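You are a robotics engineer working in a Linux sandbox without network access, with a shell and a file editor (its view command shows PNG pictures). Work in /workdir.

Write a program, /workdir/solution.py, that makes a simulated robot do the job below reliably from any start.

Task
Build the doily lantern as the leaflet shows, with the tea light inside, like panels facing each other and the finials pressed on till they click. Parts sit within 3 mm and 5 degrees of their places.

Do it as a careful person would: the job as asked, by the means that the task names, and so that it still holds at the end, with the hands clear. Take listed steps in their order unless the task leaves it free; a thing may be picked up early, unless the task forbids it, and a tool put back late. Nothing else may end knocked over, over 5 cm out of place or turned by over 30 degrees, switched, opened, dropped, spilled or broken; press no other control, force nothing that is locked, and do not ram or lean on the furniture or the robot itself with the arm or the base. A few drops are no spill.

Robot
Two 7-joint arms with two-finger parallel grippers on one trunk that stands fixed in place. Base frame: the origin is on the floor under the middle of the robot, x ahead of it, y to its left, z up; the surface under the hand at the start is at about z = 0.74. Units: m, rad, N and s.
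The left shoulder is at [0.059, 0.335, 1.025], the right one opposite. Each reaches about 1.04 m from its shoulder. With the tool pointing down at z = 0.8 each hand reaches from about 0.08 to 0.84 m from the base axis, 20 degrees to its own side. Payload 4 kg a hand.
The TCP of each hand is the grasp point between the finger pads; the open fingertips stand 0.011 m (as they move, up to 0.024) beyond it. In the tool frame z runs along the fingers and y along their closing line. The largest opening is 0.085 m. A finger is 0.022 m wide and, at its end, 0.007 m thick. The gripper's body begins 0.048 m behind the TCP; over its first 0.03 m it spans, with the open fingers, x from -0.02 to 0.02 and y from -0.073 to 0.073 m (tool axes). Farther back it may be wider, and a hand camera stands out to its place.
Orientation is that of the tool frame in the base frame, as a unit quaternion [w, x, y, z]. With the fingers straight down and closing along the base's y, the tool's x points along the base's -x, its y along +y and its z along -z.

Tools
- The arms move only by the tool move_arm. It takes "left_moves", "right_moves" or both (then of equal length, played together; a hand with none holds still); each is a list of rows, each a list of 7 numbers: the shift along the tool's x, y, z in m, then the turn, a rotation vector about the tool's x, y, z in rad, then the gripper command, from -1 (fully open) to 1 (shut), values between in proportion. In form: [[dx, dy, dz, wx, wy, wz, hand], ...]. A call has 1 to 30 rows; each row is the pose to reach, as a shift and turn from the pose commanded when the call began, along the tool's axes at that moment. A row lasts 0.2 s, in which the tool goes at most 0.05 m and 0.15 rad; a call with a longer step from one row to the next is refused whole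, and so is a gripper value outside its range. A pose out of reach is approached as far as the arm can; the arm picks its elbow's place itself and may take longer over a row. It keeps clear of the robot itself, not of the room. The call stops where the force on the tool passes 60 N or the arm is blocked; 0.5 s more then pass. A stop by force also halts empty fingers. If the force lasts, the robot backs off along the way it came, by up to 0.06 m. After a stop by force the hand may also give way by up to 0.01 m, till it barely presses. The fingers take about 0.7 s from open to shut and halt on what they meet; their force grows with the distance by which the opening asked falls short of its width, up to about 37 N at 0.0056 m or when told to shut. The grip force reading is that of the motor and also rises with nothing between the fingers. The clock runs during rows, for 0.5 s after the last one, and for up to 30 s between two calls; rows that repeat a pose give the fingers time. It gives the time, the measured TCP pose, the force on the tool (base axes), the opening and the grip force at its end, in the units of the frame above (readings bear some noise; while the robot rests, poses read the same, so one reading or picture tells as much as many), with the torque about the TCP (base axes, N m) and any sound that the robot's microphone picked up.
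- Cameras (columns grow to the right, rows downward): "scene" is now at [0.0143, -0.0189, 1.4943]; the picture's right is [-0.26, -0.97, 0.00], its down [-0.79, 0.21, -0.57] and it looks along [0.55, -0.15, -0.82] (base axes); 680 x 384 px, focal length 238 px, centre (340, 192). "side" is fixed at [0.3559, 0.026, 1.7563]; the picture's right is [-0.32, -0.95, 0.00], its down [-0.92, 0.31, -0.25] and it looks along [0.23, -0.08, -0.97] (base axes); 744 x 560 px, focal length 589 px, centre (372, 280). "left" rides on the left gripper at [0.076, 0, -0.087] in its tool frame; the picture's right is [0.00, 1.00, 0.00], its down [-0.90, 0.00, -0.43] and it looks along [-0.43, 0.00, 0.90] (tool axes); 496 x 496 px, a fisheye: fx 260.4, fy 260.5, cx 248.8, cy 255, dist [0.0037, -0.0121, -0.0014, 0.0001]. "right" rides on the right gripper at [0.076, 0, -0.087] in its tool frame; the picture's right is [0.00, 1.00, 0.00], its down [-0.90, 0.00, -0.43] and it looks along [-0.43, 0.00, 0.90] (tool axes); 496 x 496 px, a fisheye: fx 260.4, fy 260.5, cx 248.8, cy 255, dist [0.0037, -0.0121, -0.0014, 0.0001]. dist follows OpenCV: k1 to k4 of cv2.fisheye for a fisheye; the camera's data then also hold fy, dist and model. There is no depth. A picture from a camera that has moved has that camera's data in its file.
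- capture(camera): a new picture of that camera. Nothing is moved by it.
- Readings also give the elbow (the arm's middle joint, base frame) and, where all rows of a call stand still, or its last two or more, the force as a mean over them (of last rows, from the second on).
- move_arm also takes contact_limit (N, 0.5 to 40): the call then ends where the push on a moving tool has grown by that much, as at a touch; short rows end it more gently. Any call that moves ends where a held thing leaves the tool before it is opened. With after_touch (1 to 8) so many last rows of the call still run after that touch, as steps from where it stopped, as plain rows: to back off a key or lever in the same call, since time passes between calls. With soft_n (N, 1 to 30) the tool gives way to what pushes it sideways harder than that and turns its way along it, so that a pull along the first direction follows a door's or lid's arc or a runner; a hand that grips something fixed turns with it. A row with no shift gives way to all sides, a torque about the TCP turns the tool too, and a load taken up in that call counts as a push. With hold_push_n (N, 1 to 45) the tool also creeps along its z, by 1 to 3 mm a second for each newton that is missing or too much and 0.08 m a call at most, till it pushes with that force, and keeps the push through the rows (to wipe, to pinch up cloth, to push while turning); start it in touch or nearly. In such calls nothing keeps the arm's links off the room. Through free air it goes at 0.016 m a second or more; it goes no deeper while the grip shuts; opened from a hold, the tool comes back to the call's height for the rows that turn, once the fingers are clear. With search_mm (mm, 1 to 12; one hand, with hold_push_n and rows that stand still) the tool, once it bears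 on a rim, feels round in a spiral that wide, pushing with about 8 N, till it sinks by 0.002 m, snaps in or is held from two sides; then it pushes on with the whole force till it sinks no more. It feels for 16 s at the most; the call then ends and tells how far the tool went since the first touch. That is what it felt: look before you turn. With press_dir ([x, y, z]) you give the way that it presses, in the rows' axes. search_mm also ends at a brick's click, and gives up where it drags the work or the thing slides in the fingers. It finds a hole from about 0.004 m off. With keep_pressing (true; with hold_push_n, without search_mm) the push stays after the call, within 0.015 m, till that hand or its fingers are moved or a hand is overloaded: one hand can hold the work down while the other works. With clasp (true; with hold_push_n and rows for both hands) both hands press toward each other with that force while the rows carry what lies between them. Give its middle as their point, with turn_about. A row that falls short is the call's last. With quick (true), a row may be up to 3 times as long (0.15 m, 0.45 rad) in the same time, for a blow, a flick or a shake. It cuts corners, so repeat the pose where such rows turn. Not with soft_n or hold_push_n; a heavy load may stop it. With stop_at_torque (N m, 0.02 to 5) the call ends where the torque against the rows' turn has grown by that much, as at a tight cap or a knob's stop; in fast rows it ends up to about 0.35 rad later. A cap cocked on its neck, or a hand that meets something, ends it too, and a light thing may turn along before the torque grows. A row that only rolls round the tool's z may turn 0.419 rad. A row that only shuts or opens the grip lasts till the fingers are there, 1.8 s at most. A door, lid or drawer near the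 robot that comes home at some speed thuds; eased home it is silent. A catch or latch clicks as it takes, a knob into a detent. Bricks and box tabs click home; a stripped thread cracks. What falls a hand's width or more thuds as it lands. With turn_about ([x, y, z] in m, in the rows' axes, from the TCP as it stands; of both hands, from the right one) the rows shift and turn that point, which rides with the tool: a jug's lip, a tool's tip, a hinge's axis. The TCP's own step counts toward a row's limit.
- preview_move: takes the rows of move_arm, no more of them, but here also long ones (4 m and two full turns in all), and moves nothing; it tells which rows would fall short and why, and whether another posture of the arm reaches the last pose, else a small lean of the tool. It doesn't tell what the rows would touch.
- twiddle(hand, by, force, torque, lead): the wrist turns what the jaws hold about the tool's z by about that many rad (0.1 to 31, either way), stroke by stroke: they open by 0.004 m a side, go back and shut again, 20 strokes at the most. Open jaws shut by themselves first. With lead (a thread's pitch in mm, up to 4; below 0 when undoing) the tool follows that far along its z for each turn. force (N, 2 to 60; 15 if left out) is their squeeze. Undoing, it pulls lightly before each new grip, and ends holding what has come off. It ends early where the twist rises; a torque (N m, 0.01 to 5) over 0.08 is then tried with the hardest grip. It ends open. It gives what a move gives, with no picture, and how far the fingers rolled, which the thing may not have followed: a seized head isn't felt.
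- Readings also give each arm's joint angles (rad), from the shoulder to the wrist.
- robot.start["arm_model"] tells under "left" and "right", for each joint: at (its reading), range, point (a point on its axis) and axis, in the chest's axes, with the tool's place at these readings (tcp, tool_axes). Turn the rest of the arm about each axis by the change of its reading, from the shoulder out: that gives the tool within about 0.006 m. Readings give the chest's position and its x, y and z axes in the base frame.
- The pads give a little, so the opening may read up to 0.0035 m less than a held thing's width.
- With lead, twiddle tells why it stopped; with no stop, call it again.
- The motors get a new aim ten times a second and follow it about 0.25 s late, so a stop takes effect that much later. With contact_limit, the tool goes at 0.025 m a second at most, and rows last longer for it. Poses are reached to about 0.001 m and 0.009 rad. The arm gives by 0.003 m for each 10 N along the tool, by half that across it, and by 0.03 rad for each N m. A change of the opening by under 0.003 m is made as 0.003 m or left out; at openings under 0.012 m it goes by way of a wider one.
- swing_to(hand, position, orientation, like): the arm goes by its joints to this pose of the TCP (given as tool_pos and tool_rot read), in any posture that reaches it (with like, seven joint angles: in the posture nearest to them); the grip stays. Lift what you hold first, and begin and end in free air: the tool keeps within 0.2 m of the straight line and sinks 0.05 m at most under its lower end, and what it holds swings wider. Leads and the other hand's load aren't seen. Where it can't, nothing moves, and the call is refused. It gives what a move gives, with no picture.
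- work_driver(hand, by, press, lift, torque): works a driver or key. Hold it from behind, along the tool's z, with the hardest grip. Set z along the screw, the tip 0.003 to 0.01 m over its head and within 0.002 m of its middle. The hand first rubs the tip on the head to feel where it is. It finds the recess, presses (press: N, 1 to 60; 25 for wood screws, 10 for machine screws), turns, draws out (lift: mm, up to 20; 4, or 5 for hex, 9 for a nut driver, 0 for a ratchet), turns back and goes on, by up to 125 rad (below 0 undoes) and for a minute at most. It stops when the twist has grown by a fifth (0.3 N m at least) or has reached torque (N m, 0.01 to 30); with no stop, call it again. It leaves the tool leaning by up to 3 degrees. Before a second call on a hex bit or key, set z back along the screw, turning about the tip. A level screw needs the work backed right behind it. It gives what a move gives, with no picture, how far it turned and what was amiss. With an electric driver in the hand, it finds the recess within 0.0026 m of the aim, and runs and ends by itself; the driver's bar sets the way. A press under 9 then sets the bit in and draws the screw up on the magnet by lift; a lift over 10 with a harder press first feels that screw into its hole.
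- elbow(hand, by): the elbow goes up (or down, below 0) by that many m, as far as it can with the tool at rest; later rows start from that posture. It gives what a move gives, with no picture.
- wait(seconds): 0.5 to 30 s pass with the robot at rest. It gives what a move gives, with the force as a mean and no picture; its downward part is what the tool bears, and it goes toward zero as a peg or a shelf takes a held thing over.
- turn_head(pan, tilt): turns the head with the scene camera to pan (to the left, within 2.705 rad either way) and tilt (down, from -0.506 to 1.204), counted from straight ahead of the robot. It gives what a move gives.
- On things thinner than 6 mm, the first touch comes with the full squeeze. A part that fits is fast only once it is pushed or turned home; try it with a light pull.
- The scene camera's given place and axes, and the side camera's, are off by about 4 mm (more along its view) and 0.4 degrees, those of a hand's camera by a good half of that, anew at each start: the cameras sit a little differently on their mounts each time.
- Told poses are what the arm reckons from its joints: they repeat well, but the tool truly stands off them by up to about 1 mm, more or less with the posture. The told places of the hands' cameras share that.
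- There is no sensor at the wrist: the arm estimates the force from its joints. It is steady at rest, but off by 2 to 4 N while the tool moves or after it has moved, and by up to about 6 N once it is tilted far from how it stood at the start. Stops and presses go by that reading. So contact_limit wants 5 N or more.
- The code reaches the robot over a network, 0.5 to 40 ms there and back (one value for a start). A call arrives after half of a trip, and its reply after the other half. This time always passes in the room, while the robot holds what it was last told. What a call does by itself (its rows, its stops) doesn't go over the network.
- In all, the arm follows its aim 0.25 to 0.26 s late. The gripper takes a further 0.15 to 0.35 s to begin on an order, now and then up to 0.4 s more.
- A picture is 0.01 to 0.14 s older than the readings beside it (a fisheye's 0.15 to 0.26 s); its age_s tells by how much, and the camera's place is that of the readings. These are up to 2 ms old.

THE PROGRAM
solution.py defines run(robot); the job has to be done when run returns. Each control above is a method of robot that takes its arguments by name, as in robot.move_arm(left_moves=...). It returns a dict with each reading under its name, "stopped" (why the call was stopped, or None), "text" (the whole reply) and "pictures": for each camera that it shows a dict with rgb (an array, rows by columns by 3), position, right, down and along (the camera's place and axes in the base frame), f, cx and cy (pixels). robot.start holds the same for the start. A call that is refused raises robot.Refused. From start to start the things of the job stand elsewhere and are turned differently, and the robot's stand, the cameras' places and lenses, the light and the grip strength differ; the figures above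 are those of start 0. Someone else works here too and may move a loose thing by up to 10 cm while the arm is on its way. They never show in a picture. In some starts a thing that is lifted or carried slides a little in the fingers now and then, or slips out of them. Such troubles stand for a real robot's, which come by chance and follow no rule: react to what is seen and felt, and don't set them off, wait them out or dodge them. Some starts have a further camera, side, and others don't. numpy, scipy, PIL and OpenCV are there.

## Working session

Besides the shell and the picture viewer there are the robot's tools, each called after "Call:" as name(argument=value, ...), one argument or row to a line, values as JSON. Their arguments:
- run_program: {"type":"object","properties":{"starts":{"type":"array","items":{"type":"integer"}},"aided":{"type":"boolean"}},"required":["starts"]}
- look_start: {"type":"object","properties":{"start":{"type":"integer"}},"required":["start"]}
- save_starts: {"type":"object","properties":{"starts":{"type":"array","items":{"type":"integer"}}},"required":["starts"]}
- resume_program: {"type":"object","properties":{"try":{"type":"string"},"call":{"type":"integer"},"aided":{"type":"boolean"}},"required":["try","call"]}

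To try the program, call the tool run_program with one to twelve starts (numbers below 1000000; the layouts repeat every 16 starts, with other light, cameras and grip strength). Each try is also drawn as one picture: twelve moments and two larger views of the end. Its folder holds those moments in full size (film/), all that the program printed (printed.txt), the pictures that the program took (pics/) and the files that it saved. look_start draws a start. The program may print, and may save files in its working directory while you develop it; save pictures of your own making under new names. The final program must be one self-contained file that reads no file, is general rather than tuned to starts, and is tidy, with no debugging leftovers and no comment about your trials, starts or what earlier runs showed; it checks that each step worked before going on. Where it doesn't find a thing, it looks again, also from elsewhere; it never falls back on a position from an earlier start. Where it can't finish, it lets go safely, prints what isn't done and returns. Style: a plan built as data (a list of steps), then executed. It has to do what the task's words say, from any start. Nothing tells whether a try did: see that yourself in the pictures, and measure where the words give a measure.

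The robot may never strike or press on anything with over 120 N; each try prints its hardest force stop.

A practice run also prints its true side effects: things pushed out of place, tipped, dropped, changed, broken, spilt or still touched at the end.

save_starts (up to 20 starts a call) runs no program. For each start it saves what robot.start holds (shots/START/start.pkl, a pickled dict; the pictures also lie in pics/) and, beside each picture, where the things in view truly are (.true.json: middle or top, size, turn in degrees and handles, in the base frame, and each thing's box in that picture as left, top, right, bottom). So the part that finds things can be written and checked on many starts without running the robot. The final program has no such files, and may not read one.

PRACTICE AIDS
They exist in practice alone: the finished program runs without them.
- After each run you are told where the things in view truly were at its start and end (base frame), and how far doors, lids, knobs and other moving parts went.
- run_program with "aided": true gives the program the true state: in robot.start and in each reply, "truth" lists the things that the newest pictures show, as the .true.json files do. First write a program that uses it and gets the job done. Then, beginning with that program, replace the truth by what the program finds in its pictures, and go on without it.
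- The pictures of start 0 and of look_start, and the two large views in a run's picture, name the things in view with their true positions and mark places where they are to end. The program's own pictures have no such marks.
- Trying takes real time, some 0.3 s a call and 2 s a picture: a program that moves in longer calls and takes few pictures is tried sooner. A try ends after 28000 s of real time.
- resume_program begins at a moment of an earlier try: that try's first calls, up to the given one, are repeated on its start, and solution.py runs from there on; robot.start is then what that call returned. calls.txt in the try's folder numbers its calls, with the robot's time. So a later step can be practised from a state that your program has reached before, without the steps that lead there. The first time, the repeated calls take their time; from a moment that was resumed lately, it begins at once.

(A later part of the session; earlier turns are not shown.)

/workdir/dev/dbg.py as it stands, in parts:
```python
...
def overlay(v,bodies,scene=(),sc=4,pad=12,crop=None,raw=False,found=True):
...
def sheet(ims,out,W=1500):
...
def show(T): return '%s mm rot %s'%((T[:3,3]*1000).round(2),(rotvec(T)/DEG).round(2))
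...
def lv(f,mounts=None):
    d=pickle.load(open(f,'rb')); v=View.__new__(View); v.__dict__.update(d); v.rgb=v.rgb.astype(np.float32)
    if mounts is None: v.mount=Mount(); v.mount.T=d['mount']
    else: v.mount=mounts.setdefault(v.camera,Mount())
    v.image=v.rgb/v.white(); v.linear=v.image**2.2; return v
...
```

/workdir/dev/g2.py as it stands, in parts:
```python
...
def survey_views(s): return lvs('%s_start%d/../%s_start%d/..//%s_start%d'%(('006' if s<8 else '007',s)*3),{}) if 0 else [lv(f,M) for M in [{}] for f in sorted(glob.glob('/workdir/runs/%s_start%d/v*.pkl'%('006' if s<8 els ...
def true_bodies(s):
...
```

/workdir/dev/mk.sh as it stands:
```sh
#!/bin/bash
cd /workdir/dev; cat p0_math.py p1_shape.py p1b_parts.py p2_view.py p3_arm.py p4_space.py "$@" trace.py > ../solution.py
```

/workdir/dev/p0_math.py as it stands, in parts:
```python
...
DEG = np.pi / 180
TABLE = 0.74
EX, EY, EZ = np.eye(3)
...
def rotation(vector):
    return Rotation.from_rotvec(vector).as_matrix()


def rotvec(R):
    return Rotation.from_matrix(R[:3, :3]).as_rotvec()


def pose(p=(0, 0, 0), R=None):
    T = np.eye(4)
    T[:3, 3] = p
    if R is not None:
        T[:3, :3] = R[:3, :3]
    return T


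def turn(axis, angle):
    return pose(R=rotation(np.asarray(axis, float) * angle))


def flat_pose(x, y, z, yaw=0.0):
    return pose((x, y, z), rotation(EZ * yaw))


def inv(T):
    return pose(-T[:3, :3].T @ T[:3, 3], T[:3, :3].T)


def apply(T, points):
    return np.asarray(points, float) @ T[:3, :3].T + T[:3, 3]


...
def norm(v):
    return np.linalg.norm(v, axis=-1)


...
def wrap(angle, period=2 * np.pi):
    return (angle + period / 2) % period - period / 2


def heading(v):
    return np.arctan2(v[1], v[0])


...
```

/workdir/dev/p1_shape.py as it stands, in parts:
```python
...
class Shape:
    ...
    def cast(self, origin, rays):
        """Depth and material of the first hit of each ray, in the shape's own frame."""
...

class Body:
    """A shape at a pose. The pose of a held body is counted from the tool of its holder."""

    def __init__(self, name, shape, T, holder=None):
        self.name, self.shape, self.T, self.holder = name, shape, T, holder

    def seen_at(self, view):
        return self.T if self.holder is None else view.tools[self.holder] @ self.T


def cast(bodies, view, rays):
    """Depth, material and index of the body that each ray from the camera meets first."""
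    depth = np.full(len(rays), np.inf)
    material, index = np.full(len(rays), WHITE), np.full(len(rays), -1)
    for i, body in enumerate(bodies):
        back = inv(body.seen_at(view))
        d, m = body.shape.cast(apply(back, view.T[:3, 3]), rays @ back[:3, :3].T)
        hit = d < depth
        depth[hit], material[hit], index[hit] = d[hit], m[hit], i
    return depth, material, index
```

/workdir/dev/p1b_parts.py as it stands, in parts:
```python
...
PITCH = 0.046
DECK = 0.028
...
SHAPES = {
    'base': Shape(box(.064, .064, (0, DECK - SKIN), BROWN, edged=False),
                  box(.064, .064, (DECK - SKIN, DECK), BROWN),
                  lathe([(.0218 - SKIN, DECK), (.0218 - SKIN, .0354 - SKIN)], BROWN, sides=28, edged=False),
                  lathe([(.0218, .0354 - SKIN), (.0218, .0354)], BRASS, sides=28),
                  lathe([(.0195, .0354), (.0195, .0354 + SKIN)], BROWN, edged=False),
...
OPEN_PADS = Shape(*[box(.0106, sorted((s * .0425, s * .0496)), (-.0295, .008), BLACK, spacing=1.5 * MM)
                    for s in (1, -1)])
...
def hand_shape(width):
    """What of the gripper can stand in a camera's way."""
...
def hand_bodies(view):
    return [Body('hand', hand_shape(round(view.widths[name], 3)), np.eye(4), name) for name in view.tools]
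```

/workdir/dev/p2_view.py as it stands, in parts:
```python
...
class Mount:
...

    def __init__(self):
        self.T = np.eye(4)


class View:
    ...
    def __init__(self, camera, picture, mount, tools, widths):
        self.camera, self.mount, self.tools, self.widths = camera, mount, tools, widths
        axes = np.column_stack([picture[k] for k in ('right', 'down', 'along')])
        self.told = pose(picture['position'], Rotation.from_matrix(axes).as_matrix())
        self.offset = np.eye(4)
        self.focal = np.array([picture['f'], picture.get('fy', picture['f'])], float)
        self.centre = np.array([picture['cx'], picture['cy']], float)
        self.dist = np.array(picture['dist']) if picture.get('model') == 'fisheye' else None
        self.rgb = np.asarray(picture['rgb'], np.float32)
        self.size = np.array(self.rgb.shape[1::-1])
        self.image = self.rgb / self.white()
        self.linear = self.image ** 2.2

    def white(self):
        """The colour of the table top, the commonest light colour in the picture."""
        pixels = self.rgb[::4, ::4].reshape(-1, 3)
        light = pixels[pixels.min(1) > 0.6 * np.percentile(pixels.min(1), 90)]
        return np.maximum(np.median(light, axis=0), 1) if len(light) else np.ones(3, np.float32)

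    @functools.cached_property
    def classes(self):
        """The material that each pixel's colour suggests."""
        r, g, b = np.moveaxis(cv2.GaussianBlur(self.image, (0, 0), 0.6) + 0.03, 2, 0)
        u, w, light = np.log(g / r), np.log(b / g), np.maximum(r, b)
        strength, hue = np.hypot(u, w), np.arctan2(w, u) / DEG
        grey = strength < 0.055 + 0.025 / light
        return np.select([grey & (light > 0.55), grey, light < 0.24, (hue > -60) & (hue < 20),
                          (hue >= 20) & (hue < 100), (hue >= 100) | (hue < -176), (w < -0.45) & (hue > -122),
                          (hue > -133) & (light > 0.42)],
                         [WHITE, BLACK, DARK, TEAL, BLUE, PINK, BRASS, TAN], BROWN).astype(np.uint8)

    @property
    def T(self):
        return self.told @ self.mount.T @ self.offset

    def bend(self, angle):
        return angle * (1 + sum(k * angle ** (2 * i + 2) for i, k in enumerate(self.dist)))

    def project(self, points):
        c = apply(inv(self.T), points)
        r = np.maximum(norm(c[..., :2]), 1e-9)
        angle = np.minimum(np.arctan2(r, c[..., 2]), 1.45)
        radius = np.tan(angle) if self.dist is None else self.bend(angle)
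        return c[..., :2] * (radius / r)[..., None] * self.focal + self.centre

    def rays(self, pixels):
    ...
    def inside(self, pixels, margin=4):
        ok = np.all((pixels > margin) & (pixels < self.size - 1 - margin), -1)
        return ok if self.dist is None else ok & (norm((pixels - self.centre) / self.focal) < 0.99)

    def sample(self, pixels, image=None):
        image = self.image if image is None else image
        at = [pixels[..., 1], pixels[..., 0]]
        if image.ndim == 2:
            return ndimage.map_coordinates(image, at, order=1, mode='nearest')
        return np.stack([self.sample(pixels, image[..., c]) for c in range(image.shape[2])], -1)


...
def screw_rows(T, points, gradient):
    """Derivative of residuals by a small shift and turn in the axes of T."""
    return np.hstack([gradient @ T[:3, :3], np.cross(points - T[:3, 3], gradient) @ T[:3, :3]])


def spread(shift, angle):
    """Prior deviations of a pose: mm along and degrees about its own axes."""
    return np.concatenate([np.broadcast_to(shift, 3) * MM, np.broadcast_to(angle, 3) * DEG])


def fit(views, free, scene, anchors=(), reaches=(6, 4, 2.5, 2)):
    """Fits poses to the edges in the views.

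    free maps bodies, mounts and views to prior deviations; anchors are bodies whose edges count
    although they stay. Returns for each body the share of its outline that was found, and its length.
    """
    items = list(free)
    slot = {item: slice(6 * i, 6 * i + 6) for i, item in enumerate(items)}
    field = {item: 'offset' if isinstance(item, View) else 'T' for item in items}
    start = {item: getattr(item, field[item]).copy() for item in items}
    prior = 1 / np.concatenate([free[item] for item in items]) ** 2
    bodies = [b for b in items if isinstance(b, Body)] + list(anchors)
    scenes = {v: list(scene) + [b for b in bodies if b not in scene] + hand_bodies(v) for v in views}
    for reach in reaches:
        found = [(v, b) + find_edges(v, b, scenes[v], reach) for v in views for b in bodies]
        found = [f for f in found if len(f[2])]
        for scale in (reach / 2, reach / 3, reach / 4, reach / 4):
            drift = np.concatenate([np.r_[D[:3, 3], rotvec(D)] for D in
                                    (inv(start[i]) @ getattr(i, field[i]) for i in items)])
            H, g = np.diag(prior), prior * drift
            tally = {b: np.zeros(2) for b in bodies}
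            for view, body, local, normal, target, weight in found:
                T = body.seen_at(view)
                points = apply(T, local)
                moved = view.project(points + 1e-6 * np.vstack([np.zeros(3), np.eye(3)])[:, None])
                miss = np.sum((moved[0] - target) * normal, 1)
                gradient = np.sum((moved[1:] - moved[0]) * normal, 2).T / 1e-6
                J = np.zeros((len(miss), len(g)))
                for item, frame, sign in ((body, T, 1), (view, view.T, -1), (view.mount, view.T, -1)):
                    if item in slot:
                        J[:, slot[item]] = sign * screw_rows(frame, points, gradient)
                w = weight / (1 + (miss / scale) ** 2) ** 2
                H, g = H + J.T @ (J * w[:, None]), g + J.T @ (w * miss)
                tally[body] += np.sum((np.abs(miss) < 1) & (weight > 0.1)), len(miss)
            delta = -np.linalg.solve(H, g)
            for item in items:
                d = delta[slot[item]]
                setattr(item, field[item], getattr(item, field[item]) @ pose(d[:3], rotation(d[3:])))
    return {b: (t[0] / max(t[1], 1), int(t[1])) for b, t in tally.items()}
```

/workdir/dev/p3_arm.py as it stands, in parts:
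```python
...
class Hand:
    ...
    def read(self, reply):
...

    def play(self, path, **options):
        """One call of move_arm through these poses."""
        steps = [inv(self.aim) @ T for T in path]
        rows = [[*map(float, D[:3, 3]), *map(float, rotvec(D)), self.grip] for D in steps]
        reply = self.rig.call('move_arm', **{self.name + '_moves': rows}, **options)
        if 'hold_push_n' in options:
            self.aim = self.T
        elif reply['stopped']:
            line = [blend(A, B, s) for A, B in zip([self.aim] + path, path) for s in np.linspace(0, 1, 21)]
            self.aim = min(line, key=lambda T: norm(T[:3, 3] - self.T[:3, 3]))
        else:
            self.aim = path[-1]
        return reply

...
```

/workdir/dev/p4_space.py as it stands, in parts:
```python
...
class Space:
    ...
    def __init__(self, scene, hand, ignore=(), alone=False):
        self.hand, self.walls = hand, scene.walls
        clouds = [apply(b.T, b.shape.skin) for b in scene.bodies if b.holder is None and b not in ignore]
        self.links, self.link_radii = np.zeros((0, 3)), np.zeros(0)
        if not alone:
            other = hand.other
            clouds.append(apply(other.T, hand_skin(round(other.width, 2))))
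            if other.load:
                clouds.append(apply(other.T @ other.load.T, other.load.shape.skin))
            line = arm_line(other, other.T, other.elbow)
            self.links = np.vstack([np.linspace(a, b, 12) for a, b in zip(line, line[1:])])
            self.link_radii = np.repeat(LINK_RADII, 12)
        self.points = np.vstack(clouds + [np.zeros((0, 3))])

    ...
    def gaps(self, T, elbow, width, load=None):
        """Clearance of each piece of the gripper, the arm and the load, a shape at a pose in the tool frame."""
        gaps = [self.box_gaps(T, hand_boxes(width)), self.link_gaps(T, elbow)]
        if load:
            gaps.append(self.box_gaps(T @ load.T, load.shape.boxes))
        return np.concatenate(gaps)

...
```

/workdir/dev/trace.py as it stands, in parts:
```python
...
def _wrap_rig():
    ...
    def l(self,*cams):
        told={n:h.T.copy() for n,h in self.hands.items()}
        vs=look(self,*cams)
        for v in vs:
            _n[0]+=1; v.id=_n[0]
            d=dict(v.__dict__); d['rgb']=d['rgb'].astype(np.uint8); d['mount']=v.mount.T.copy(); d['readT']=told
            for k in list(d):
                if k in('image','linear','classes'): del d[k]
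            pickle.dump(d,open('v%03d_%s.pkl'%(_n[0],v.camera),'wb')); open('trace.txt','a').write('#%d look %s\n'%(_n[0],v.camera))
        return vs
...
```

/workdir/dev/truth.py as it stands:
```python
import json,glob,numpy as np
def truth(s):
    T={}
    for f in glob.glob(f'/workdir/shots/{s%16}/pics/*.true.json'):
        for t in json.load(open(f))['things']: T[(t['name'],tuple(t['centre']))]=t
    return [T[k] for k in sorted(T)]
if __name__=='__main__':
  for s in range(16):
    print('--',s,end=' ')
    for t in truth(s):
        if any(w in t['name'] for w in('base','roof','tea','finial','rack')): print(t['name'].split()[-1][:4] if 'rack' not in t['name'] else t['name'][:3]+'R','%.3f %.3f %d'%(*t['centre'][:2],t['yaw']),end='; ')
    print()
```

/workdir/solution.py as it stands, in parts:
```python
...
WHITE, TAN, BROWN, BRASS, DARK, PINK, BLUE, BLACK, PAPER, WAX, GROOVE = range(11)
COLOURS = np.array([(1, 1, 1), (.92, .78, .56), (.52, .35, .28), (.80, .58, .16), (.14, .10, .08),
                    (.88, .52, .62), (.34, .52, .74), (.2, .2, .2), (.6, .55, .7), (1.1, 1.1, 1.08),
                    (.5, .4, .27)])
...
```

View /tmp/m.png

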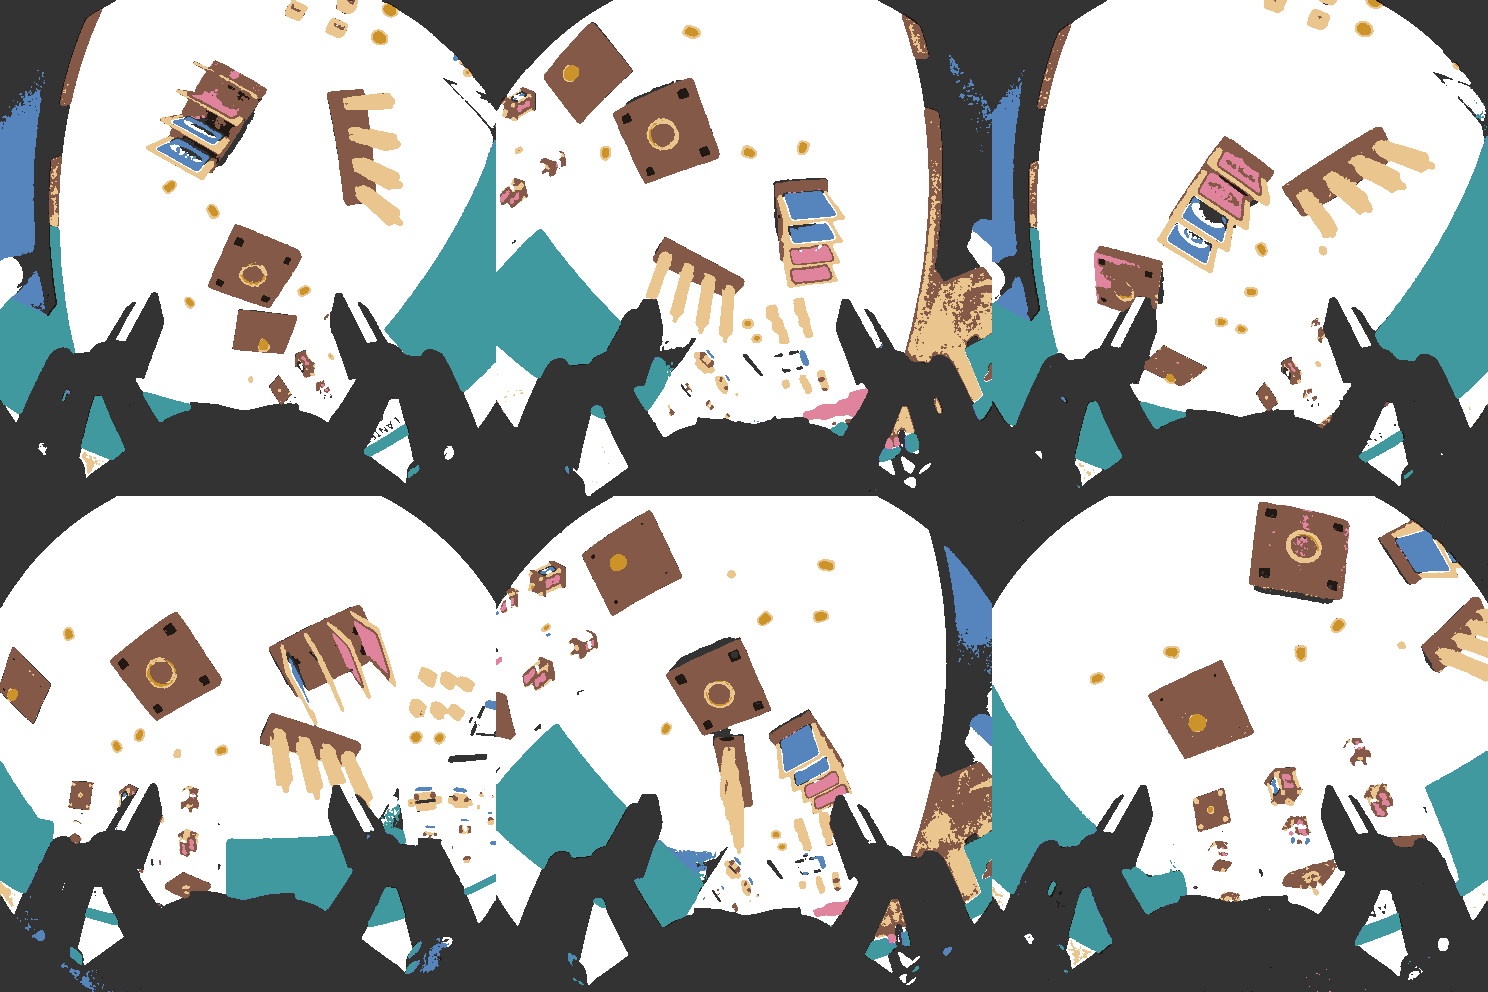

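```bash
cd /workdir/dev; cat > p5_find.py <<'E'
# ---------------------------------------------------------------- finding things

WOOD, YELLOW, PAPER, BARE = (BROWN, DARK), (TAN, BRASS), (PINK, BLUE), (WHITE,)


def grid(xs, ys, zs):
    return np.array(list(itertools.product(*map(np.atleast_1d, (xs, ys, zs)))))


def face(x, y, z):
    return grid(np.linspace(-x, x, int(x / .01) + 2), np.linspace(-y, y, int(y / .01) + 2), z)


def border(x, y, z):
    points = face(x, y, z)
    return points[np.isclose(np.abs(points[:, 0]), x) | np.isclose(np.abs(points[:, 1]), y)]


def circle(radius, z):
    return np.array([(radius * np.cos(a), radius * np.sin(a), z) for a in np.arange(8) * np.pi / 4])


PANEL_PROBES = [(PAPER + (TAN,), .3, grid((-.025, 0, .025), 0, (.05, .09))),
                (PAPER, .2, grid((-.025, .025), 0, (.05, .09))),
                ((TAN,), .2, grid((-.036, .036), 0, (.05, .09)))]
PROBES = {
    'base': [(WOOD, 1, face(.058, .058, DECK)), ((DARK,), .4, grid((-PITCH, PITCH), (-PITCH, PITCH), DECK)),
             (YELLOW, .4, circle(.0206, .035)), (BARE, .6, border(.076, .076, DECK))],
    'roof': [(WOOD, 1, face(.058, .058, .007)), ((BRASS,), .6, circle(.004, .042)),
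             (BARE, .6, border(.074, .074, .007))],
    'post': [((TAN,), .5, grid(0, 0, (.04, .07, .1, .125)))],
    'pink panel': PANEL_PROBES,
    'blue panel': PANEL_PROBES,
    'post rack': [(WOOD, .6, face(.022, .087, .02)), (BARE, .3, border(.040, .105, .02))],
    'panel rack': [(WOOD, .6, face(.04, .071, .0185)), (BARE, .3, border(.057, .089, .0185))],
    'finial': [((BRASS,), 1, grid(0, 0, (.006, .010, .014))), (YELLOW, .5, grid(0, 0, (.002, .019)))],
    'tea light': [(YELLOW, 1, grid(0, 0, (.024, .028))), (BARE, 1, circle(.016, .017))],
}


def evidence(views, wanted, points):
    """How far the views agree that the points have one of the wanted colours: 1 for yes, -1 for bare table."""
    value = np.full(len(COLOURS), -0.3)
    value[[WHITE, TEAL]], value[list(wanted)] = -1, 1
    total = count = 0
    for view in views:
        pixels = view.project(points)
        column, row = np.moveaxis(np.clip(pixels.round(), 0, view.size - 1).astype(int), -1, 0)
        seen = view.classes[row, column]
        open_view = view.inside(pixels) & (seen != BLACK) & ~view.hand_mask[row, column]
        total, count = total + open_view * value[seen], count + open_view
    return total / np.maximum(count, min(len(views), 2))


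def search(views, bodies, area, turns, cell):
    """Slides and turns a group of bodies over an area (low and high corner), best matches first.

    Yields a score up to 1 and the motion that takes the group there.
    """
    pivot = apply(bodies[0].T, bodies[0].shape.middle) * (1, 1, 0)
    layers = {}
    for body in bodies:
        for wanted, weight, points in PROBES[body.name]:
            for p in apply(body.T, points) - pivot:
                layers.setdefault((wanted, round(p[2] / .004) * .004), []).append((*p[:2], weight / len(points)))
    probes = np.vstack(list(layers.values()))
    pad = int(norm(probes[:, :2]).max() / cell) + 2
    nx, ny = ((np.asarray(area[1]) - area[0]) / cell).astype(int) + 1
    xy = np.moveaxis(np.mgrid[-pad:nx + pad, -pad:ny + pad], 0, -1) * cell + area[0]
    scores = np.zeros((len(turns), nx, ny), np.float32)
    for (wanted, z), layer in layers.items():
        seen = evidence(views, wanted, np.dstack([xy, np.full(xy.shape[:2], z)])).astype(np.float32)
        layer = np.array(layer)
        for score, angle in zip(scores, turns):
            cells = (layer[:, :2] @ turn(EZ, angle)[:2, :2].T / cell).round().astype(int) + pad
            for (i, j), weight in zip(cells, layer[:, 2] / probes[:, 2].sum()):
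                score += float(weight) * seen[i:i + nx, j:j + ny]
    scores = 0.7 * scores + 0.3 * ndimage.uniform_filter(scores, (1, 3, 3))
    best, xy = scores.max(0), xy[pad:-pad, pad:-pad]
    while best.max() > 0:
        i, j = np.unravel_index(best.argmax(), best.shape)
        yield best[i, j], flat_pose(*xy[i, j], 0, turns[scores[:, i, j].argmax()]) @ pose(-pivot)
        best[norm(xy - xy[i, j]) < 0.6 * bodies[0].shape.radius + 0.008] = 0


def find_leaflet(views, leans=(None,)):
    """The plane of the leaflet, as the place of its foot in x, from where the views agree on its print."""
    ys, heights = np.arange(-.62, .12, .004), np.arange(.012, .2, .004)
    prints = [cv2.GaussianBlur(v.image[..., 1], (0, 0), 1.2) - cv2.GaussianBlur(v.image[..., 1], (0, 0), 5)
              for v in views]
    feet, agreement = np.arange(.66, 1.0, .004), []
    for foot in feet:
        points = grid(foot, ys, heights) + EZ * TABLE
        points[:, 0] += (points[:, 2] - TABLE) * np.tan(LEAFLET_LEAN)
        inks = []
        for view, ink in zip(views, prints):
            pixels = view.project(points)
            hidden = view.sample(pixels, view.hand_mask.astype(np.float32)) > 0
            inks.append(np.clip(view.sample(pixels, ink), -.08, .08) * (view.inside(pixels, 12) & ~hidden))
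        agreement.append(np.sum(np.sum(inks, 0) ** 2) - np.sum(np.square(inks)))
    return feet[np.argmax(agreement)],np.array(agreement)


E
python - <<'E'
s=open('p2_view.py').read()
s=s.replace("""    @property
    def T(self):""","""    @functools.cached_property
    def hand_mask(self):
        \"\"\"The pixels in which a gripper stands before the scene.\"\"\"
        pixels = np.moveaxis(np.mgrid[2:self.size[1]:4, 2:self.size[0]:4][::-1], 0, -1)
        mask = cast(hand_bodies(self), self, self.rays(pixels.reshape(-1, 2)))[2].reshape(pixels.shape[:2]) >= 0
        mask = ndimage.binary_dilation(mask, iterations=2)
        return cv2.resize(mask.astype(np.uint8), tuple(map(int, self.size)), interpolation=cv2.INTER_NEAREST) > 0

    @property
    def T(self):""")
open('p2_view.py','w').write(s)
E
cat > t1.py <<'E'
exec(open('g2.py').read())
def kit():
    f=lambda n,T: Body(n,SHAPES[n],pose((0,0,TABLE))@T)
    return {'post rack':[f('post rack',np.eye(4))]+[f('post',pose((0,y,.005))) for y in(-.072,-.024,.024,.072)],
     'panel rack':[f('panel rack',np.eye(4))]+[f('blue panel',pose((0,y,.005))@turn(EX,3.5*DEG)) for y in(-.057,-.019,.019,.057)],
     'base':[f('base',np.eye(4))],'roof':[f('roof',np.eye(4))],'tea light':[f('tea light',np.eye(4))],
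     'finial':[f('finial',pose((0,0,.0079))@turn(EY,np.pi/2))]}
for s in range(16):
    B=true_bodies(s); V=survey_views(s); out='%2d '%s; t=time.time()
    for n,g in kit().items():
        per={'post rack':180,'panel rack':360,'base':90,'roof':90,'tea light':1,'finial':180}[n]
        small=n in('tea light','finial')
        it=search(V,g,((.3,-.6),(.88,.40 if not small else .2)),np.arange(0,per,30 if small else 6)*DEG,.003 if small else .005)
        out+=' |%s'%n[:6]
        for k,(sc,D) in zip(range(5 if n=='finial' else 2),it):
            T=D@g[0].T; e=min(norm(apply(T,g[0].shape.middle)[:2]-apply(b.T,b.shape.middle)[:2]) for b in B if b.name==n)
            out+=' %.2f/%d'%(sc,e*1000)
    print(out,'%.1fs'%(time.time()-t))
E
python t1.py
```

```text
 0  |post r 0.79/2 0.25/105 |panel  0.40/2 0.16/67 |base 0.68/2 0.32/310 |roof 0.78/4 0.57/316 |tea li 0.92/2 0.57/426 |finial 0.96/5 0.89/2 0.77/4 0.72/5 0.51/177 1.1s
 1  |post r 0.84/5 0.27/92 |panel  0.43/0 0.10/204 |base 0.81/1 0.38/218 |roof 0.94/4 0.63/223 |tea li 0.93/2 0.58/154 |finial 0.97/0 0.96/0 0.92/0 0.88/0 0.34/151 1.1s
 2  |post r 0.85/6 0.34/95 |panel  0.47/12 0.15/163 |base 0.81/2 0.39/288 |roof 0.90/4 0.55/304 |tea li 0.94/2 0.87/146 |finial 0.97/1 0.96/2 0.96/2 0.96/0 0.24/145 1.1s
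 3  |post r 0.87/8 0.19/96 |panel  0.51/9 0.17/219 |base 0.76/3 0.39/167 |roof 0.94/2 0.55/176 |tea li 0.88/2 0.84/514 |finial 0.97/0 0.96/3 0.79/2 0.75/1 0.37/172 1.1s
 4  |post r 0.84/11 0.29/89 |panel  0.48/4 0.18/207 |base 0.81/5 0.37/269 |roof 0.88/3 0.59/278 |tea li 0.90/4 0.75/318 |finial 0.94/2 0.90/2 0.88/2 0.87/2 0.35/194 1.1s
 5  |post r 0.85/5 0.15/79 |panel  0.54/9 0.18/210 |base 0.81/1 0.35/375 |roof 0.85/7 0.60/392 |tea li 0.95/2 0.79/189 |finial 0.98/2 0.97/1 0.97/1 0.97/2 0.54/130 1.1s
 6  |post r 0.82/3 0.21/90 |panel  0.45/2 0.07/150 |base 0.79/1 0.34/371 |roof 0.88/5 0.56/382 |tea li 0.93/5 0.69/291 |finial 0.96/4 0.95/3 0.94/2 0.92/3 0.33/173 1.0s
 7  |post r 0.84/6 0.39/93 |panel  0.54/4 0.03/152 |base 0.80/4 0.39/246 |roof 0.92/3 0.58/250 |tea li 0.92/3 0.64/280 |finial 0.96/1 0.96/1 0.96/3 0.83/7 0.35/234 1.1s
 8  |post r 0.86/6 0.17/218 |panel  0.53/0 0.17/191 |base 0.83/2 0.36/302 |roof 0.86/4 0.58/303 |tea li 0.94/1 0.79/91 |finial 0.98/3 0.98/1 0.97/2 0.96/2 0.51/233 1.0s
 9  |post r 0.85/2 0.31/86 |panel  0.47/8 0.05/71 |base 0.77/2 0.39/264 |roof 0.94/2 0.56/270 |tea li 0.86/2 0.70/106 |finial 0.96/0 0.96/0 0.95/1 0.93/3 0.35/266 1.1s
10  |post r 0.87/5 0.21/94 |panel  0.44/7 0.19/193 |base 0.74/3 0.40/188 |roof 0.94/3 0.59/192 |tea li 0.95/1 0.76/290 |finial 0.98/0 0.98/0 0.97/1 0.97/2 0.45/216 1.1s
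11  |post r 0.82/4 0.22/89 |panel  0.53/9 0.02/135 |base 0.62/1 0.36/368 |roof 0.93/4 0.55/377 |tea li 0.94/2 0.65/161 |finial 0.97/2 0.96/3 0.95/1 0.94/1 0.44/175 1.1s
12  |post r 0.82/6 0.18/90 |panel  0.41/6 0.05/171 |base 0.74/2 0.34/330 |roof 0.82/3 0.60/334 |tea li 0.89/3 0.64/76 |finial 0.91/3 0.90/2 0.90/2 0.89/4 0.51/214 1.1s
13  |post r 0.86/5 0.14/88 |panel  0.55/4 0.18/276 |base 0.81/1 0.40/242 |roof 0.93/4 0.54/247 |tea li 0.89/4 0.80/256 |finial 0.96/4 0.95/4 0.94/3 0.80/4 0.36/146 1.1s
14  |post r 0.82/2 0.16/93 |panel  0.46/1 0.14/169 |base 0.74/4 0.40/271 |roof 0.88/4 0.59/285 |tea li 0.95/2 0.65/468 |finial 0.96/2 0.90/2 0.89/3 0.89/7 0.43/126 1.1s
15  |post r 0.87/3 0.20/88 |panel  0.49/9 0.21/236 |base 0.80/1 0.41/283 |roof 0.95/2 0.59/295 |tea li 0.91/2 0.74/155 |finial 0.98/5 0.96/4 0.96/1 0.96/0 0.32/189 1.1s
```

```bash
cd /workdir/dev; cat > t2.py <<'E'
exec(open('t1.py').read().split('for s in')[0])
FLAT=spread((6,6,.3),(.05,.05,4))
def place(V,g,per):
    sc,D=next(search(V,g,((.3,-.6),(.88,.40)),np.arange(0,per,6)*DEG,.005))
    for b in g: b.T=D@b.T
    c=g[0].T[:2,3]
    sc,D=next(search(V,g,(c-.014,c+.014),np.r_[np.arange(-6,7,2),np.arange(174,187,2) if per==360 else []]*DEG,.002))
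    for b in g: b.T=D@b.T
    return sc
R={}
for s in range(16):
    B=true_bodies(s); V=survey_views(s); out='%2d '%s; t=time.time(); K=kit()
    M={v.camera:v.mount for v in V}
    pads=[Body('pads',OPEN_PADS,np.eye(4),h) for h in M]
    for n in('base','roof'): place(V,K[n],90)
    flat=K['base']+K['roof']; mo={m:spread(2.5,.35) for m in M.values()}
    def cal(free,reaches):
        for m in M.values(): pass
        return fit(V,{**free,**mo},[],anchors=pads,reaches=reaches)
    q=cal({b:FLAT for b in flat},(7,4,2.5))
    place(V,K['post rack'],180); place(V,K['panel rack'],360)
    free={b:FLAT for b in flat+[K['post rack'][0],K['panel rack'][0]]}
    free.update({b:spread((3,3,.5),(.3,.3,2)) for b in K['post rack'][1:]}); free.update({b:spread((3,3,.5),(1.5,.2,2)) for b in K['panel rack'][1:]})
    q=cal(free,(4,2.5,2))
    for b in free:
        tb=min((x for x in B if x.name[-5:]==b.name[-5:] and x.name[-6:-4]==b.name[-6:-4]),key=lambda x:norm(apply(x.T,x.shape.middle)-apply(b.T,b.shape.middle)))
        e=(apply(b.T,b.shape.middle)-apply(tb.T,tb.shape.middle))*1000; ya=wrap(heading(b.T[:,0])-heading(tb.T[:,0]),np.pi/2)/DEG
        R.setdefault(b.name,[]).append(np.r_[e,ya,norm(b.T[:3,2]-tb.T[:3,2])/DEG,q[b][0]])
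    print(out,show(M['left'].T),show(M['right'].T),'%.1fs'%(time.time()-t))
    pickle.dump({k:m.T for k,m in M.items()},open(f'/tmp/mount{s}.pkl','wb'))
for n,e in R.items(): e=np.array(e); print(n,'mean',e.mean(0).round(2),'std',e.std(0).round(2),'max',abs(e).max(0).round(1),'minshare',e[:,5].min().round(2))
E
python t2.py
```

```text
 0  [-0.18 -0.79 -0.16] mm rot [-0.56  0.41 -0.05] [2.4  1.39 1.68] mm rot [-0.11  0.47 -0.15] 2.6s
 1  [ 0.31 -0.67  1.91] mm rot [-0.21  0.02 -0.17] [ 0.9  -0.73 -4.85] mm rot [-0.18 -0.19 -0.01] 2.6s
 2  [ 3.13 -2.56  0.36] mm rot [-0.04 -0.18 -0.16] [-0.36 -1.16  3.88] mm rot [-0.11 -0.    0.04] 2.6s
 3  [ 0.91  0.09 -1.97] mm rot [-0.09  0.09 -0.27] [-1.87 -0.86  0.69] mm rot [ 0.01 -0.14  0.03] 2.8s
 4  [3.46 0.92 2.69] mm rot [-0.15  0.15  0.02] [-1.81  1.36 -0.36] mm rot [ 0.14 -0.07  0.39] 2.5s
 5  [-0.25  1.02 -0.6 ] mm rot [-0.31 -0.03 -0.03] [-1.53  0.87  1.79] mm rot [0.1  0.08 0.24] 2.4s
 6  [ 0.29  0.28 -2.15] mm rot [-0.2   0.2   0.24] [ 1.76 -1.14  4.92] mm rot [-0.06  0.36  0.05] 2.5s
 7  [ 1.13  0.09 -4.29] mm rot [-0.14  0.45  0.02] [-0.34 -1.86 -3.11] mm rot [-0.37 -0.06 -0.03] 2.6s
 8  [-2.9   0.16 -2.01] mm rot [-0.35  0.5   0.02] [ 0.9  -1.16 -1.29] mm rot [-0.07 -0.25 -0.04] 2.5s
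 9  [ 0.75 -0.91 -3.23] mm rot [ 0.14 -0.01  0.4 ] [ 1.41  0.93 -0.26] mm rot [-0.   -0.2   0.23] 2.5s
10  [-1.15 -1.33  2.13] mm rot [-0.06  0.1  -0.07] [-0.09  2.18 -4.13] mm rot [ 0.1  -0.22 -0.1 ] 2.7s
11  [-0.15  2.59 -3.  ] mm rot [ 0.16  0.18 -0.26] [ 1.18  2.72 -3.46] mm rot [0.32 0.05 0.03] 2.6s
12  [ 1.76  3.37 -5.71] mm rot [0.05 0.23 0.05] [1.74 3.29 1.84] mm rot [-0.13  0.11  0.14] 2.5s
13  [ 2.28 -1.5  -0.02] mm rot [ 0.06 -0.09  0.34] [ 2.6   2.48 -0.07] mm rot [ 0.24 -0.05  0.19] 2.6s
14  [-2.84  0.26  1.48] mm rot [-0.25  0.38 -0.06] [ 1.93  2.66 -2.34] mm rot [-0.09  0.3   0.05] 2.6s
15  [-1.33 -1.22  0.11] mm rot [ 0.09  0.2  -0.11] [-0.88 -1.59 -3.01] mm rot [ 0.05  0.29 -0.14] 2.7s
base mean [-0.02 -0.19  0.35 -0.09  0.02  0.93] std [0.56 0.59 0.28 0.26 0.01 0.03] max [1.2 1.1 0.7 0.6 0.  1. ] minshare 0.86
roof mean [ 0.1  -0.72  0.85 -0.13  0.05  0.96] std [1.21 0.46 0.43 0.31 0.02 0.03] max [3.8 1.4 1.5 0.5 0.1 1. ] minshare 0.85
post rack mean [ 0.11 -0.    0.05 -0.    0.    0.96] std [0.59 0.77 0.14 0.27 0.   0.04] max [1.6 1.6 0.3 0.5 0.  1. ] minshare 0.82
panel rack mean [ 0.2  -0.65  0.06 -0.11  0.    0.96] std [0.86 1.58 0.14 0.23 0.   0.1 ] max [2.9 6.4 0.3 0.6 0.  1. ] minshare 0.58
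post mean [-0.46 -0.53  0.05  0.04  0.12  0.76] std [2.16 1.42 0.1  1.   0.05 0.16] max [7.7 6.3 0.3 2.8 0.3 0.9] minshare 0.26
blue panel mean [-0.11 -0.07  0.36  0.1   0.55  0.81] std [0.62 0.94 0.34 0.55 0.99 0.08] max [1.3 3.2 1.2 1.7 6.  0.9] minshare 0.4
```

```bash
cd /workdir/dev; python - <<'E'
s=open('p1_shape.py').read()
a=s.index('class Body:'); b=s.index('def cast(bodies')
s=s[:a]+'''class Body:
    """A shape whose local pose is counted from its parent: another body, a hand, or None for the room."""

    def __init__(self, name, shape, local, parent=None):
        self.name, self.shape, self.local, self.parent = name, shape, local, parent

    @property
    def T(self):
        return self.local if self.parent is None else self.parent.T @ self.local

    @property
    def middle(self):
        return apply(self.T, self.shape.middle)

    @property
    def held(self):
        return self.parent is not None and (not isinstance(self.parent, Body) or self.parent.held)

    def put(self, T, parent=None):
        self.local, self.parent = T if parent is None else inv(parent.T) @ T, parent

    def lineage(self):
        """This body and the bodies that carry it."""
        return [self] + (self.parent.lineage() if isinstance(self.parent, Body) else [])

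    def seen_at(self, view):
        return self.local if self.parent is None else self.parent.seen_at(view) @ self.local


'''+s[b:]
open('p1_shape.py','w').write(s)
s=open('p1b_parts.py').read()
s=s.replace("""    return [Body('hand', hand_shape(round(view.widths[name], 3)), np.eye(4), name) for name in view.tools]""",
"""    return [Body('hand', hand_shape(round(view.widths[name], 3)), T) for name, T in view.tools.items()]""")
open('p1b_parts.py','w').write(s)
s=open('p2_view.py').read()
s=s.replace("""    field = {item: 'offset' if isinstance(item, View) else 'T' for item in items}
    start = {item: getattr(item, field[item]).copy() for item in items}
""","""    start = {item: item.local.copy() for item in items}
""")
s=s.replace("""            drift = np.concatenate([np.r_[D[:3, 3], rotvec(D)] for D in
                                    (inv(start[i]) @ getattr(i, field[i]) for i in items)])
""","""            drift = np.concatenate([np.r_[D[:3, 3], rotvec(D)] for D in (inv(start[i]) @ i.local for i in items)])
""")
s=s.replace("""                for item, frame, sign in ((body, T, 1), (view, view.T, -1), (view.mount, view.T, -1)):
                    if item in slot:
                        J[:, slot[item]] = sign * screw_rows(frame, points, gradient)
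""","""                for item in set(body.lineage()).intersection(slot):
                    J[:, slot[item]] = screw_rows(item.seen_at(view), points, gradient)
                for item in {view, view.mount}.intersection(slot):
                    J[:, slot[item]] = -screw_rows(view.T, points, gradient)
""")
s=s.replace("""                setattr(item, field[item], getattr(item, field[item]) @ pose(d[:3], rotation(d[3:])))""","""                item.local = item.local @ pose(d[:3], rotation(d[3:]))""")
s=s.replace("""    def __init__(self):
        self.T = np.eye(4)
""","""    def __init__(self):
        self.local = np.eye(4)
""").replace("self.offset = np.eye(4)","self.local = np.eye(4)").replace("self.told @ self.mount.T @ self.offset","self.told @ self.mount.local @ self.local")
open('p2_view.py','w').write(s)
s=open('p3_arm.py').read()
s=s.replace('''    def play(self''','''    def seen_at(self, view):
        return view.tools[self.name]

    def play(self''')
open('p3_arm.py','w').write(s)
s=open('p4_space.py').read()
s=s.replace("if b.holder is None and b not in ignore]","if not b.held and b not in ignore]").replace("apply(other.T @ other.load.T, other.load.shape.skin)","apply(other.load.T, other.load.shape.skin)").replace("T @ load.T, load.shape.boxes","T @ load.local, load.shape.boxes")
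open('p4_space.py','w').write(s)
s=open('dbg.py').read()
s=s.replace("v.mount.T=d['mount']","v.mount.local=d['mount']").replace("v.rgb=v.rgb.astype(np.float32)","v.rgb=v.rgb.astype(np.float32); v.local=np.eye(4)")
s+='''
class FH:
    def __init__(s,name,T=None): s.name=name; s.T=T
    def seen_at(s,v): return v.tools[s.name]
'''
open('dbg.py','w').write(s)
s=open('trace.py').read()
s=s.replace("v.mount.T.copy()","v.mount.local.copy()").replace("'classes')","'classes','hand_mask')")
open('trace.py','w').write(s)
E
cat > t2.py <<'E'
exec(open('g2.py').read())
def kit():
    f=lambda n,T,p=None: Body(n,SHAPES[n],T,p); o=pose((0,0,TABLE)); a=f('post rack',o); b=f('panel rack',o)
    return {'post rack':[a]+[f('post',pose((0,y,.005)),a) for y in(-.072,-.024,.024,.072)],
     'panel rack':[b]+[f('blue panel',pose((0,y,.005))@turn(EX,3.5*DEG),b) for y in(-.057,-.019,.019,.057)],
     'base':[f('base',o)],'roof':[f('roof',o)],'tea light':[f('tea light',o)],
     'finial':[f('finial',pose((0,0,TABLE+.0079))@turn(EY,np.pi/2))]}
FLAT=spread((6,6,.2),(.05,.05,4))
def place(V,g,per):
    sc,D=next(search(V,g,((.3,-.6),(.88,.40)),np.arange(0,per,6)*DEG,.005))
    g[0].put(D@g[0].T)
    c=g[0].T[:2,3]
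    sc,D=next(search(V,g,(c-.014,c+.014),np.r_[np.arange(-6,7,2),np.arange(174,187,2) if per==360 else []]*DEG,.002))
    g[0].put(D@g[0].T)
    return sc
R={};ims=[]
for s in range(16):
    B=true_bodies(s); V=survey_views(s); out='%2d '%s; t=time.time(); K=kit()
    M={v.camera:v.mount for v in V}
    pads=[Body('pads',OPEN_PADS,np.eye(4),FH(h)) for h in M]
    for n in('base','roof'): place(V,K[n],90)
    flat=K['base']+K['roof']; mo={m:spread(2.5,.35) for m in M.values()}
    q=fit(V,{**{b:FLAT for b in flat},**mo},[],anchors=pads,reaches=(7,4,2.5))
    place(V,K['post rack'],180); place(V,K['panel rack'],360)
    free={b:FLAT for b in flat+[K['post rack'][0],K['panel rack'][0]]}; riders=K['post rack'][1:]+K['panel rack'][1:]
    fit(V,{**free,**mo},[],anchors=pads+riders,reaches=(6,4,2.5))
    loc0={b:b.local for b in riders}
    free.update({b:spread((.7,.7,.3),(.2,.2,1)) for b in K['post rack'][1:]}); free.update({b:spread((1,1,.3),(1,.2,1)) for b in K['panel rack'][1:]})
    q=fit(V,{**free,**mo},[],anchors=pads,reaches=(2.5,2))
    for b in free:
        tb=min((x for x in B if x.name[-5:]==b.name[-5:] and x.name[-6:-4]==b.name[-6:-4]),key=lambda x:norm(x.middle-b.middle))
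        e=(b.middle-tb.middle)*1000; ya=wrap(heading(b.T[:,0])-heading(tb.T[:,0]),np.pi/2)/DEG
        R.setdefault(b.name,[]).append(np.r_[e,ya,norm(b.T[:3,2]-tb.T[:3,2])/DEG,q[b][0]])
        if b in loc0: D=inv(loc0[b])@b.local; R.setdefault(b.name+' rel',[]).append(np.r_[D[:3,3]*1000,rotvec(D)/DEG])
        if norm(e)>2.2: 
            print(s,b.name,e.round(1),q[b])
            if b.name=='roof': ims+=[overlay(v,[b],sc=3) for v in V]
    pickle.dump({k:m.local for k,m in M.items()},open(f'/tmp/mount{s}.pkl','wb'))
for n,e in R.items(): e=np.array(e); print(n,'mean',e.mean(0).round(2),'std',e.std(0).round(2),'max',abs(e).max(0).round(1),'minshare',e[:,5].min().round(2))
if ims: sheet(ims[:12],'/tmp/m.png')
E
python t2.py
```

```text
0 roof [ 3.7  0.1 -0.4] (np.float64(0.9298393913778529), 1183)
11 panel rack [-2.5 -9.9 -0.3] (np.float64(0.6821705426356589), 387)
11 blue panel [-0.9 -5.2  0.1] (np.float64(0.44224422442244227), 303)
11 blue panel [-1.1 -5.4  0.3] (np.float64(0.5185185185185185), 243)
11 blue panel [-0.8 -5.   0.2] (np.float64(0.5950413223140496), 242)
11 blue panel [-0.5 -3.8 -0.1] (np.float64(0.6646525679758308), 331)
14 roof [ 2.  -1.4  1.1] (np.float64(0.9329710144927537), 1104)
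14 panel rack [2.6 0.4 0. ] (np.float64(0.9318734793187348), 411)
14 post [ 2.8 -0.3 -0.1] (np.float64(0.8416075650118203), 423)
14 post [ 2.7  0.1 -0.1] (np.float64(0.8635097493036211), 359)
14 post [ 2.4  0.5 -0.1] (np.float64(0.8827361563517915), 307)
14 post [ 2.5  0.5 -0.1] (np.float64(0.8611898016997167), 353)
base mean [ 0.03 -0.17  0.2  -0.1   0.02  0.93] std [0.55 0.58 0.22 0.27 0.01 0.03] max [1.2 1.  0.5 0.7 0.1 1. ] minshare 0.84
roof mean [ 0.16 -0.75  0.62 -0.14  0.07  0.95] std [1.21 0.51 0.33 0.33 0.02 0.03] max [3.7 1.7 1.2 0.6 0.1 1. ] minshare 0.85
post rack mean [ 0.2  -0.05  0.02 -0.01  0.03  0.97] std [0.63 0.68 0.2  0.27 0.02 0.03] max [1.9 1.4 0.5 0.5 0.1 1. ] minshare 0.88
panel rack mean [ 0.13 -0.9   0.02 -0.11  0.04  0.97] std [0.98 2.42 0.21 0.22 0.01 0.08] max [2.6 9.9 0.5 0.6 0.1 1. ] minshare 0.68
post mean [ 0.51 -0.02  0.03 -0.11  0.08  0.84] std [0.82 0.67 0.22 0.45 0.04 0.06] max [2.8 1.8 0.7 1.2 0.2 0.9] minshare 0.69
post rel mean [ 0.1  -0.04  0.02  0.01 -0.   -0.03] std [0.34 0.17 0.05 0.03 0.04 0.24] max [0.9 0.6 0.1 0.1 0.1 0.6] minshare -0.58
blue panel mean [-0.04 -0.33  0.43  0.1   0.53  0.79] std [0.64 1.36 0.28 0.45 1.36 0.09] max [1.4 5.4 1.2 1.2 6.1 0.9] minshare 0.44
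blue panel rel mean [-0.27  0.34 -0.02 -0.05  0.03  0.07] std [0.39 0.28 0.11 0.35 0.04 0.22] max [1.5 1.1 0.3 1.3 0.1 0.7] minshare -0.5
```

```bash
cd /workdir/dev; cat > t3.py <<'E'
exec(open('g2.py').read())
def sv(s):
    V=survey_views(s); M=pickle.load(open(f'/tmp/mount{s}.pkl','rb'))
    for v in V: v.mount.local=M[v.camera]
    return V
if __name__=='__main__':
  ims=[]
  for s in (0,2,3,7,10,14):
    V=sv(s); res=[]
    for l in (8,12,16,20,24,28):
        LEAFLET_LEAN=l*DEG; f,a=find_leaflet(V); res.append((l,round(float(f),3),round(float(a.max()),1)))
    print(s,res)
    l,f,_=max(res,key=lambda r:r[2]); 
    hs,ys=np.meshgrid(np.arange(.34,-.03,-.0015),np.arange(.15,-.65,-.0015),indexing='ij'); P=np.dstack([f+hs*np.tan(l*DEG),ys,hs+TABLE])
    v=V[4]; ims.append(np.clip(v.sample(v.project(P))[...,::-1]*200,0,255).astype(np.uint8))
  sheet(ims,'/tmp/m.png',1100)
E
time python t3.py
```

```text
0 [(8, 0.792, 54.8), (12, 0.792, 60.0), (16, 0.788, 67.8), (20, 0.788, 76.1), (24, 0.784, 85.3), (28, 0.78, 96.1)]
2 [(8, 0.848, 73.6), (12, 0.848, 84.0), (16, 0.844, 95.5), (20, 0.84, 108.2), (24, 0.836, 120.9), (28, 0.832, 132.8)]
3 [(8, 0.844, 42.6), (12, 0.844, 45.8), (16, 0.844, 50.9), (20, 0.84, 57.4), (24, 0.836, 63.2), (28, 0.832, 68.0)]
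7 [(8, 0.772, 61.8), (12, 0.768, 66.8), (16, 0.768, 75.6), (20, 0.764, 82.5), (24, 0.76, 90.4), (28, 0.756, 97.3)]
10 [(8, 0.82, 49.4), (12, 0.816, 46.5), (16, 0.888, 46.8), (20, 0.884, 51.1), (24, 0.884, 56.3), (28, 0.88, 60.0)]
14 [(8, 0.828, 44.9), (12, 0.824, 48.3), (16, 0.824, 51.0), (20, 0.82, 54.0), (24, 0.816, 58.4), (28, 0.812, 61.6)]
real	0m30.338s
user	0m31.400s
sys	0m0.140s
```

View /tmp/m.png

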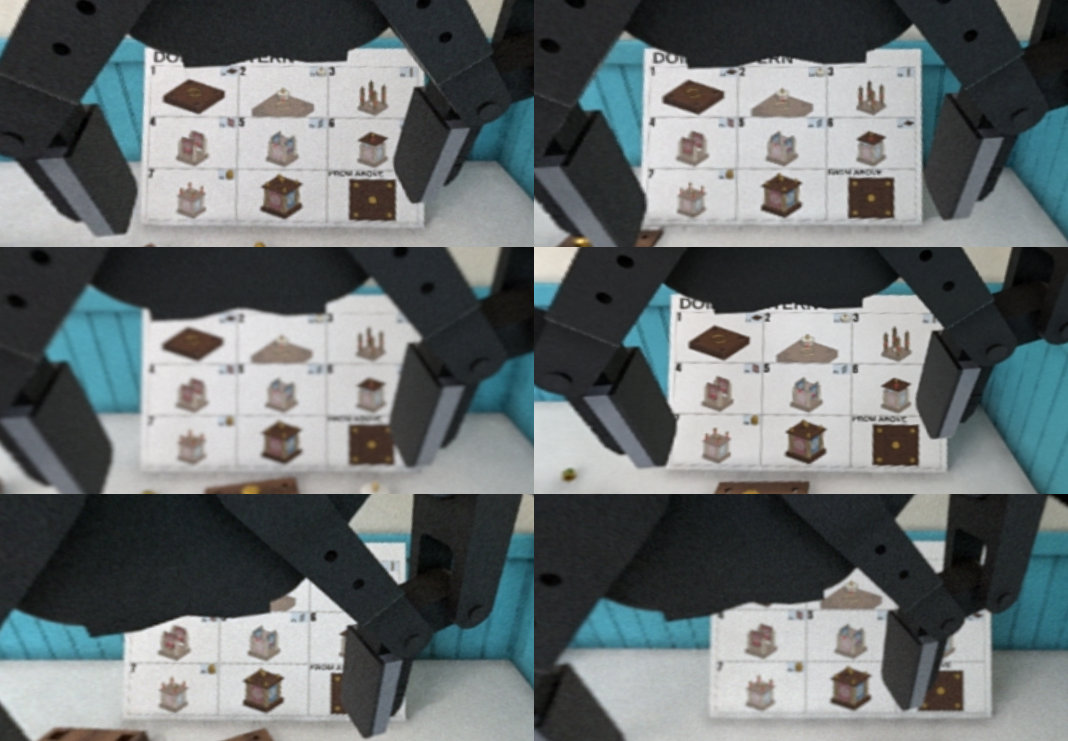

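```bash
cd /workdir/dev; python - <<'E'
exec(open('t3.py').read().split("if __name__")[0])
for s in (0,2,10,14):
    V=sv(s); res=[]
    for l in (30,33,36,39,42,46):
        LEAFLET_LEAN=l*DEG; f,a=find_leaflet(V); res.append((l,round(float(f),3),round(float(a.max()),1)))
    print(s,res)
E
```

```text
0 [(30, 0.776, 97.3), (33, 0.772, 93.7), (36, 0.768, 83.6), (39, 0.76, 74.6), (42, 0.756, 65.9), (46, 0.752, 54.4)]
2 [(30, 0.828, 133.7), (33, 0.824, 129.8), (36, 0.82, 118.4), (39, 0.812, 109.4), (42, 0.808, 97.9), (46, 0.804, 82.3)]
10 [(30, 0.876, 61.9), (33, 0.872, 59.7), (36, 0.868, 55.7), (39, 0.86, 50.4), (42, 0.856, 45.6), (46, 0.812, 43.9)]
14 [(30, 0.808, 61.6), (33, 0.808, 58.7), (36, 0.796, 54.5), (39, 0.796, 54.2), (42, 0.788, 50.7), (46, 0.788, 45.7)]
```

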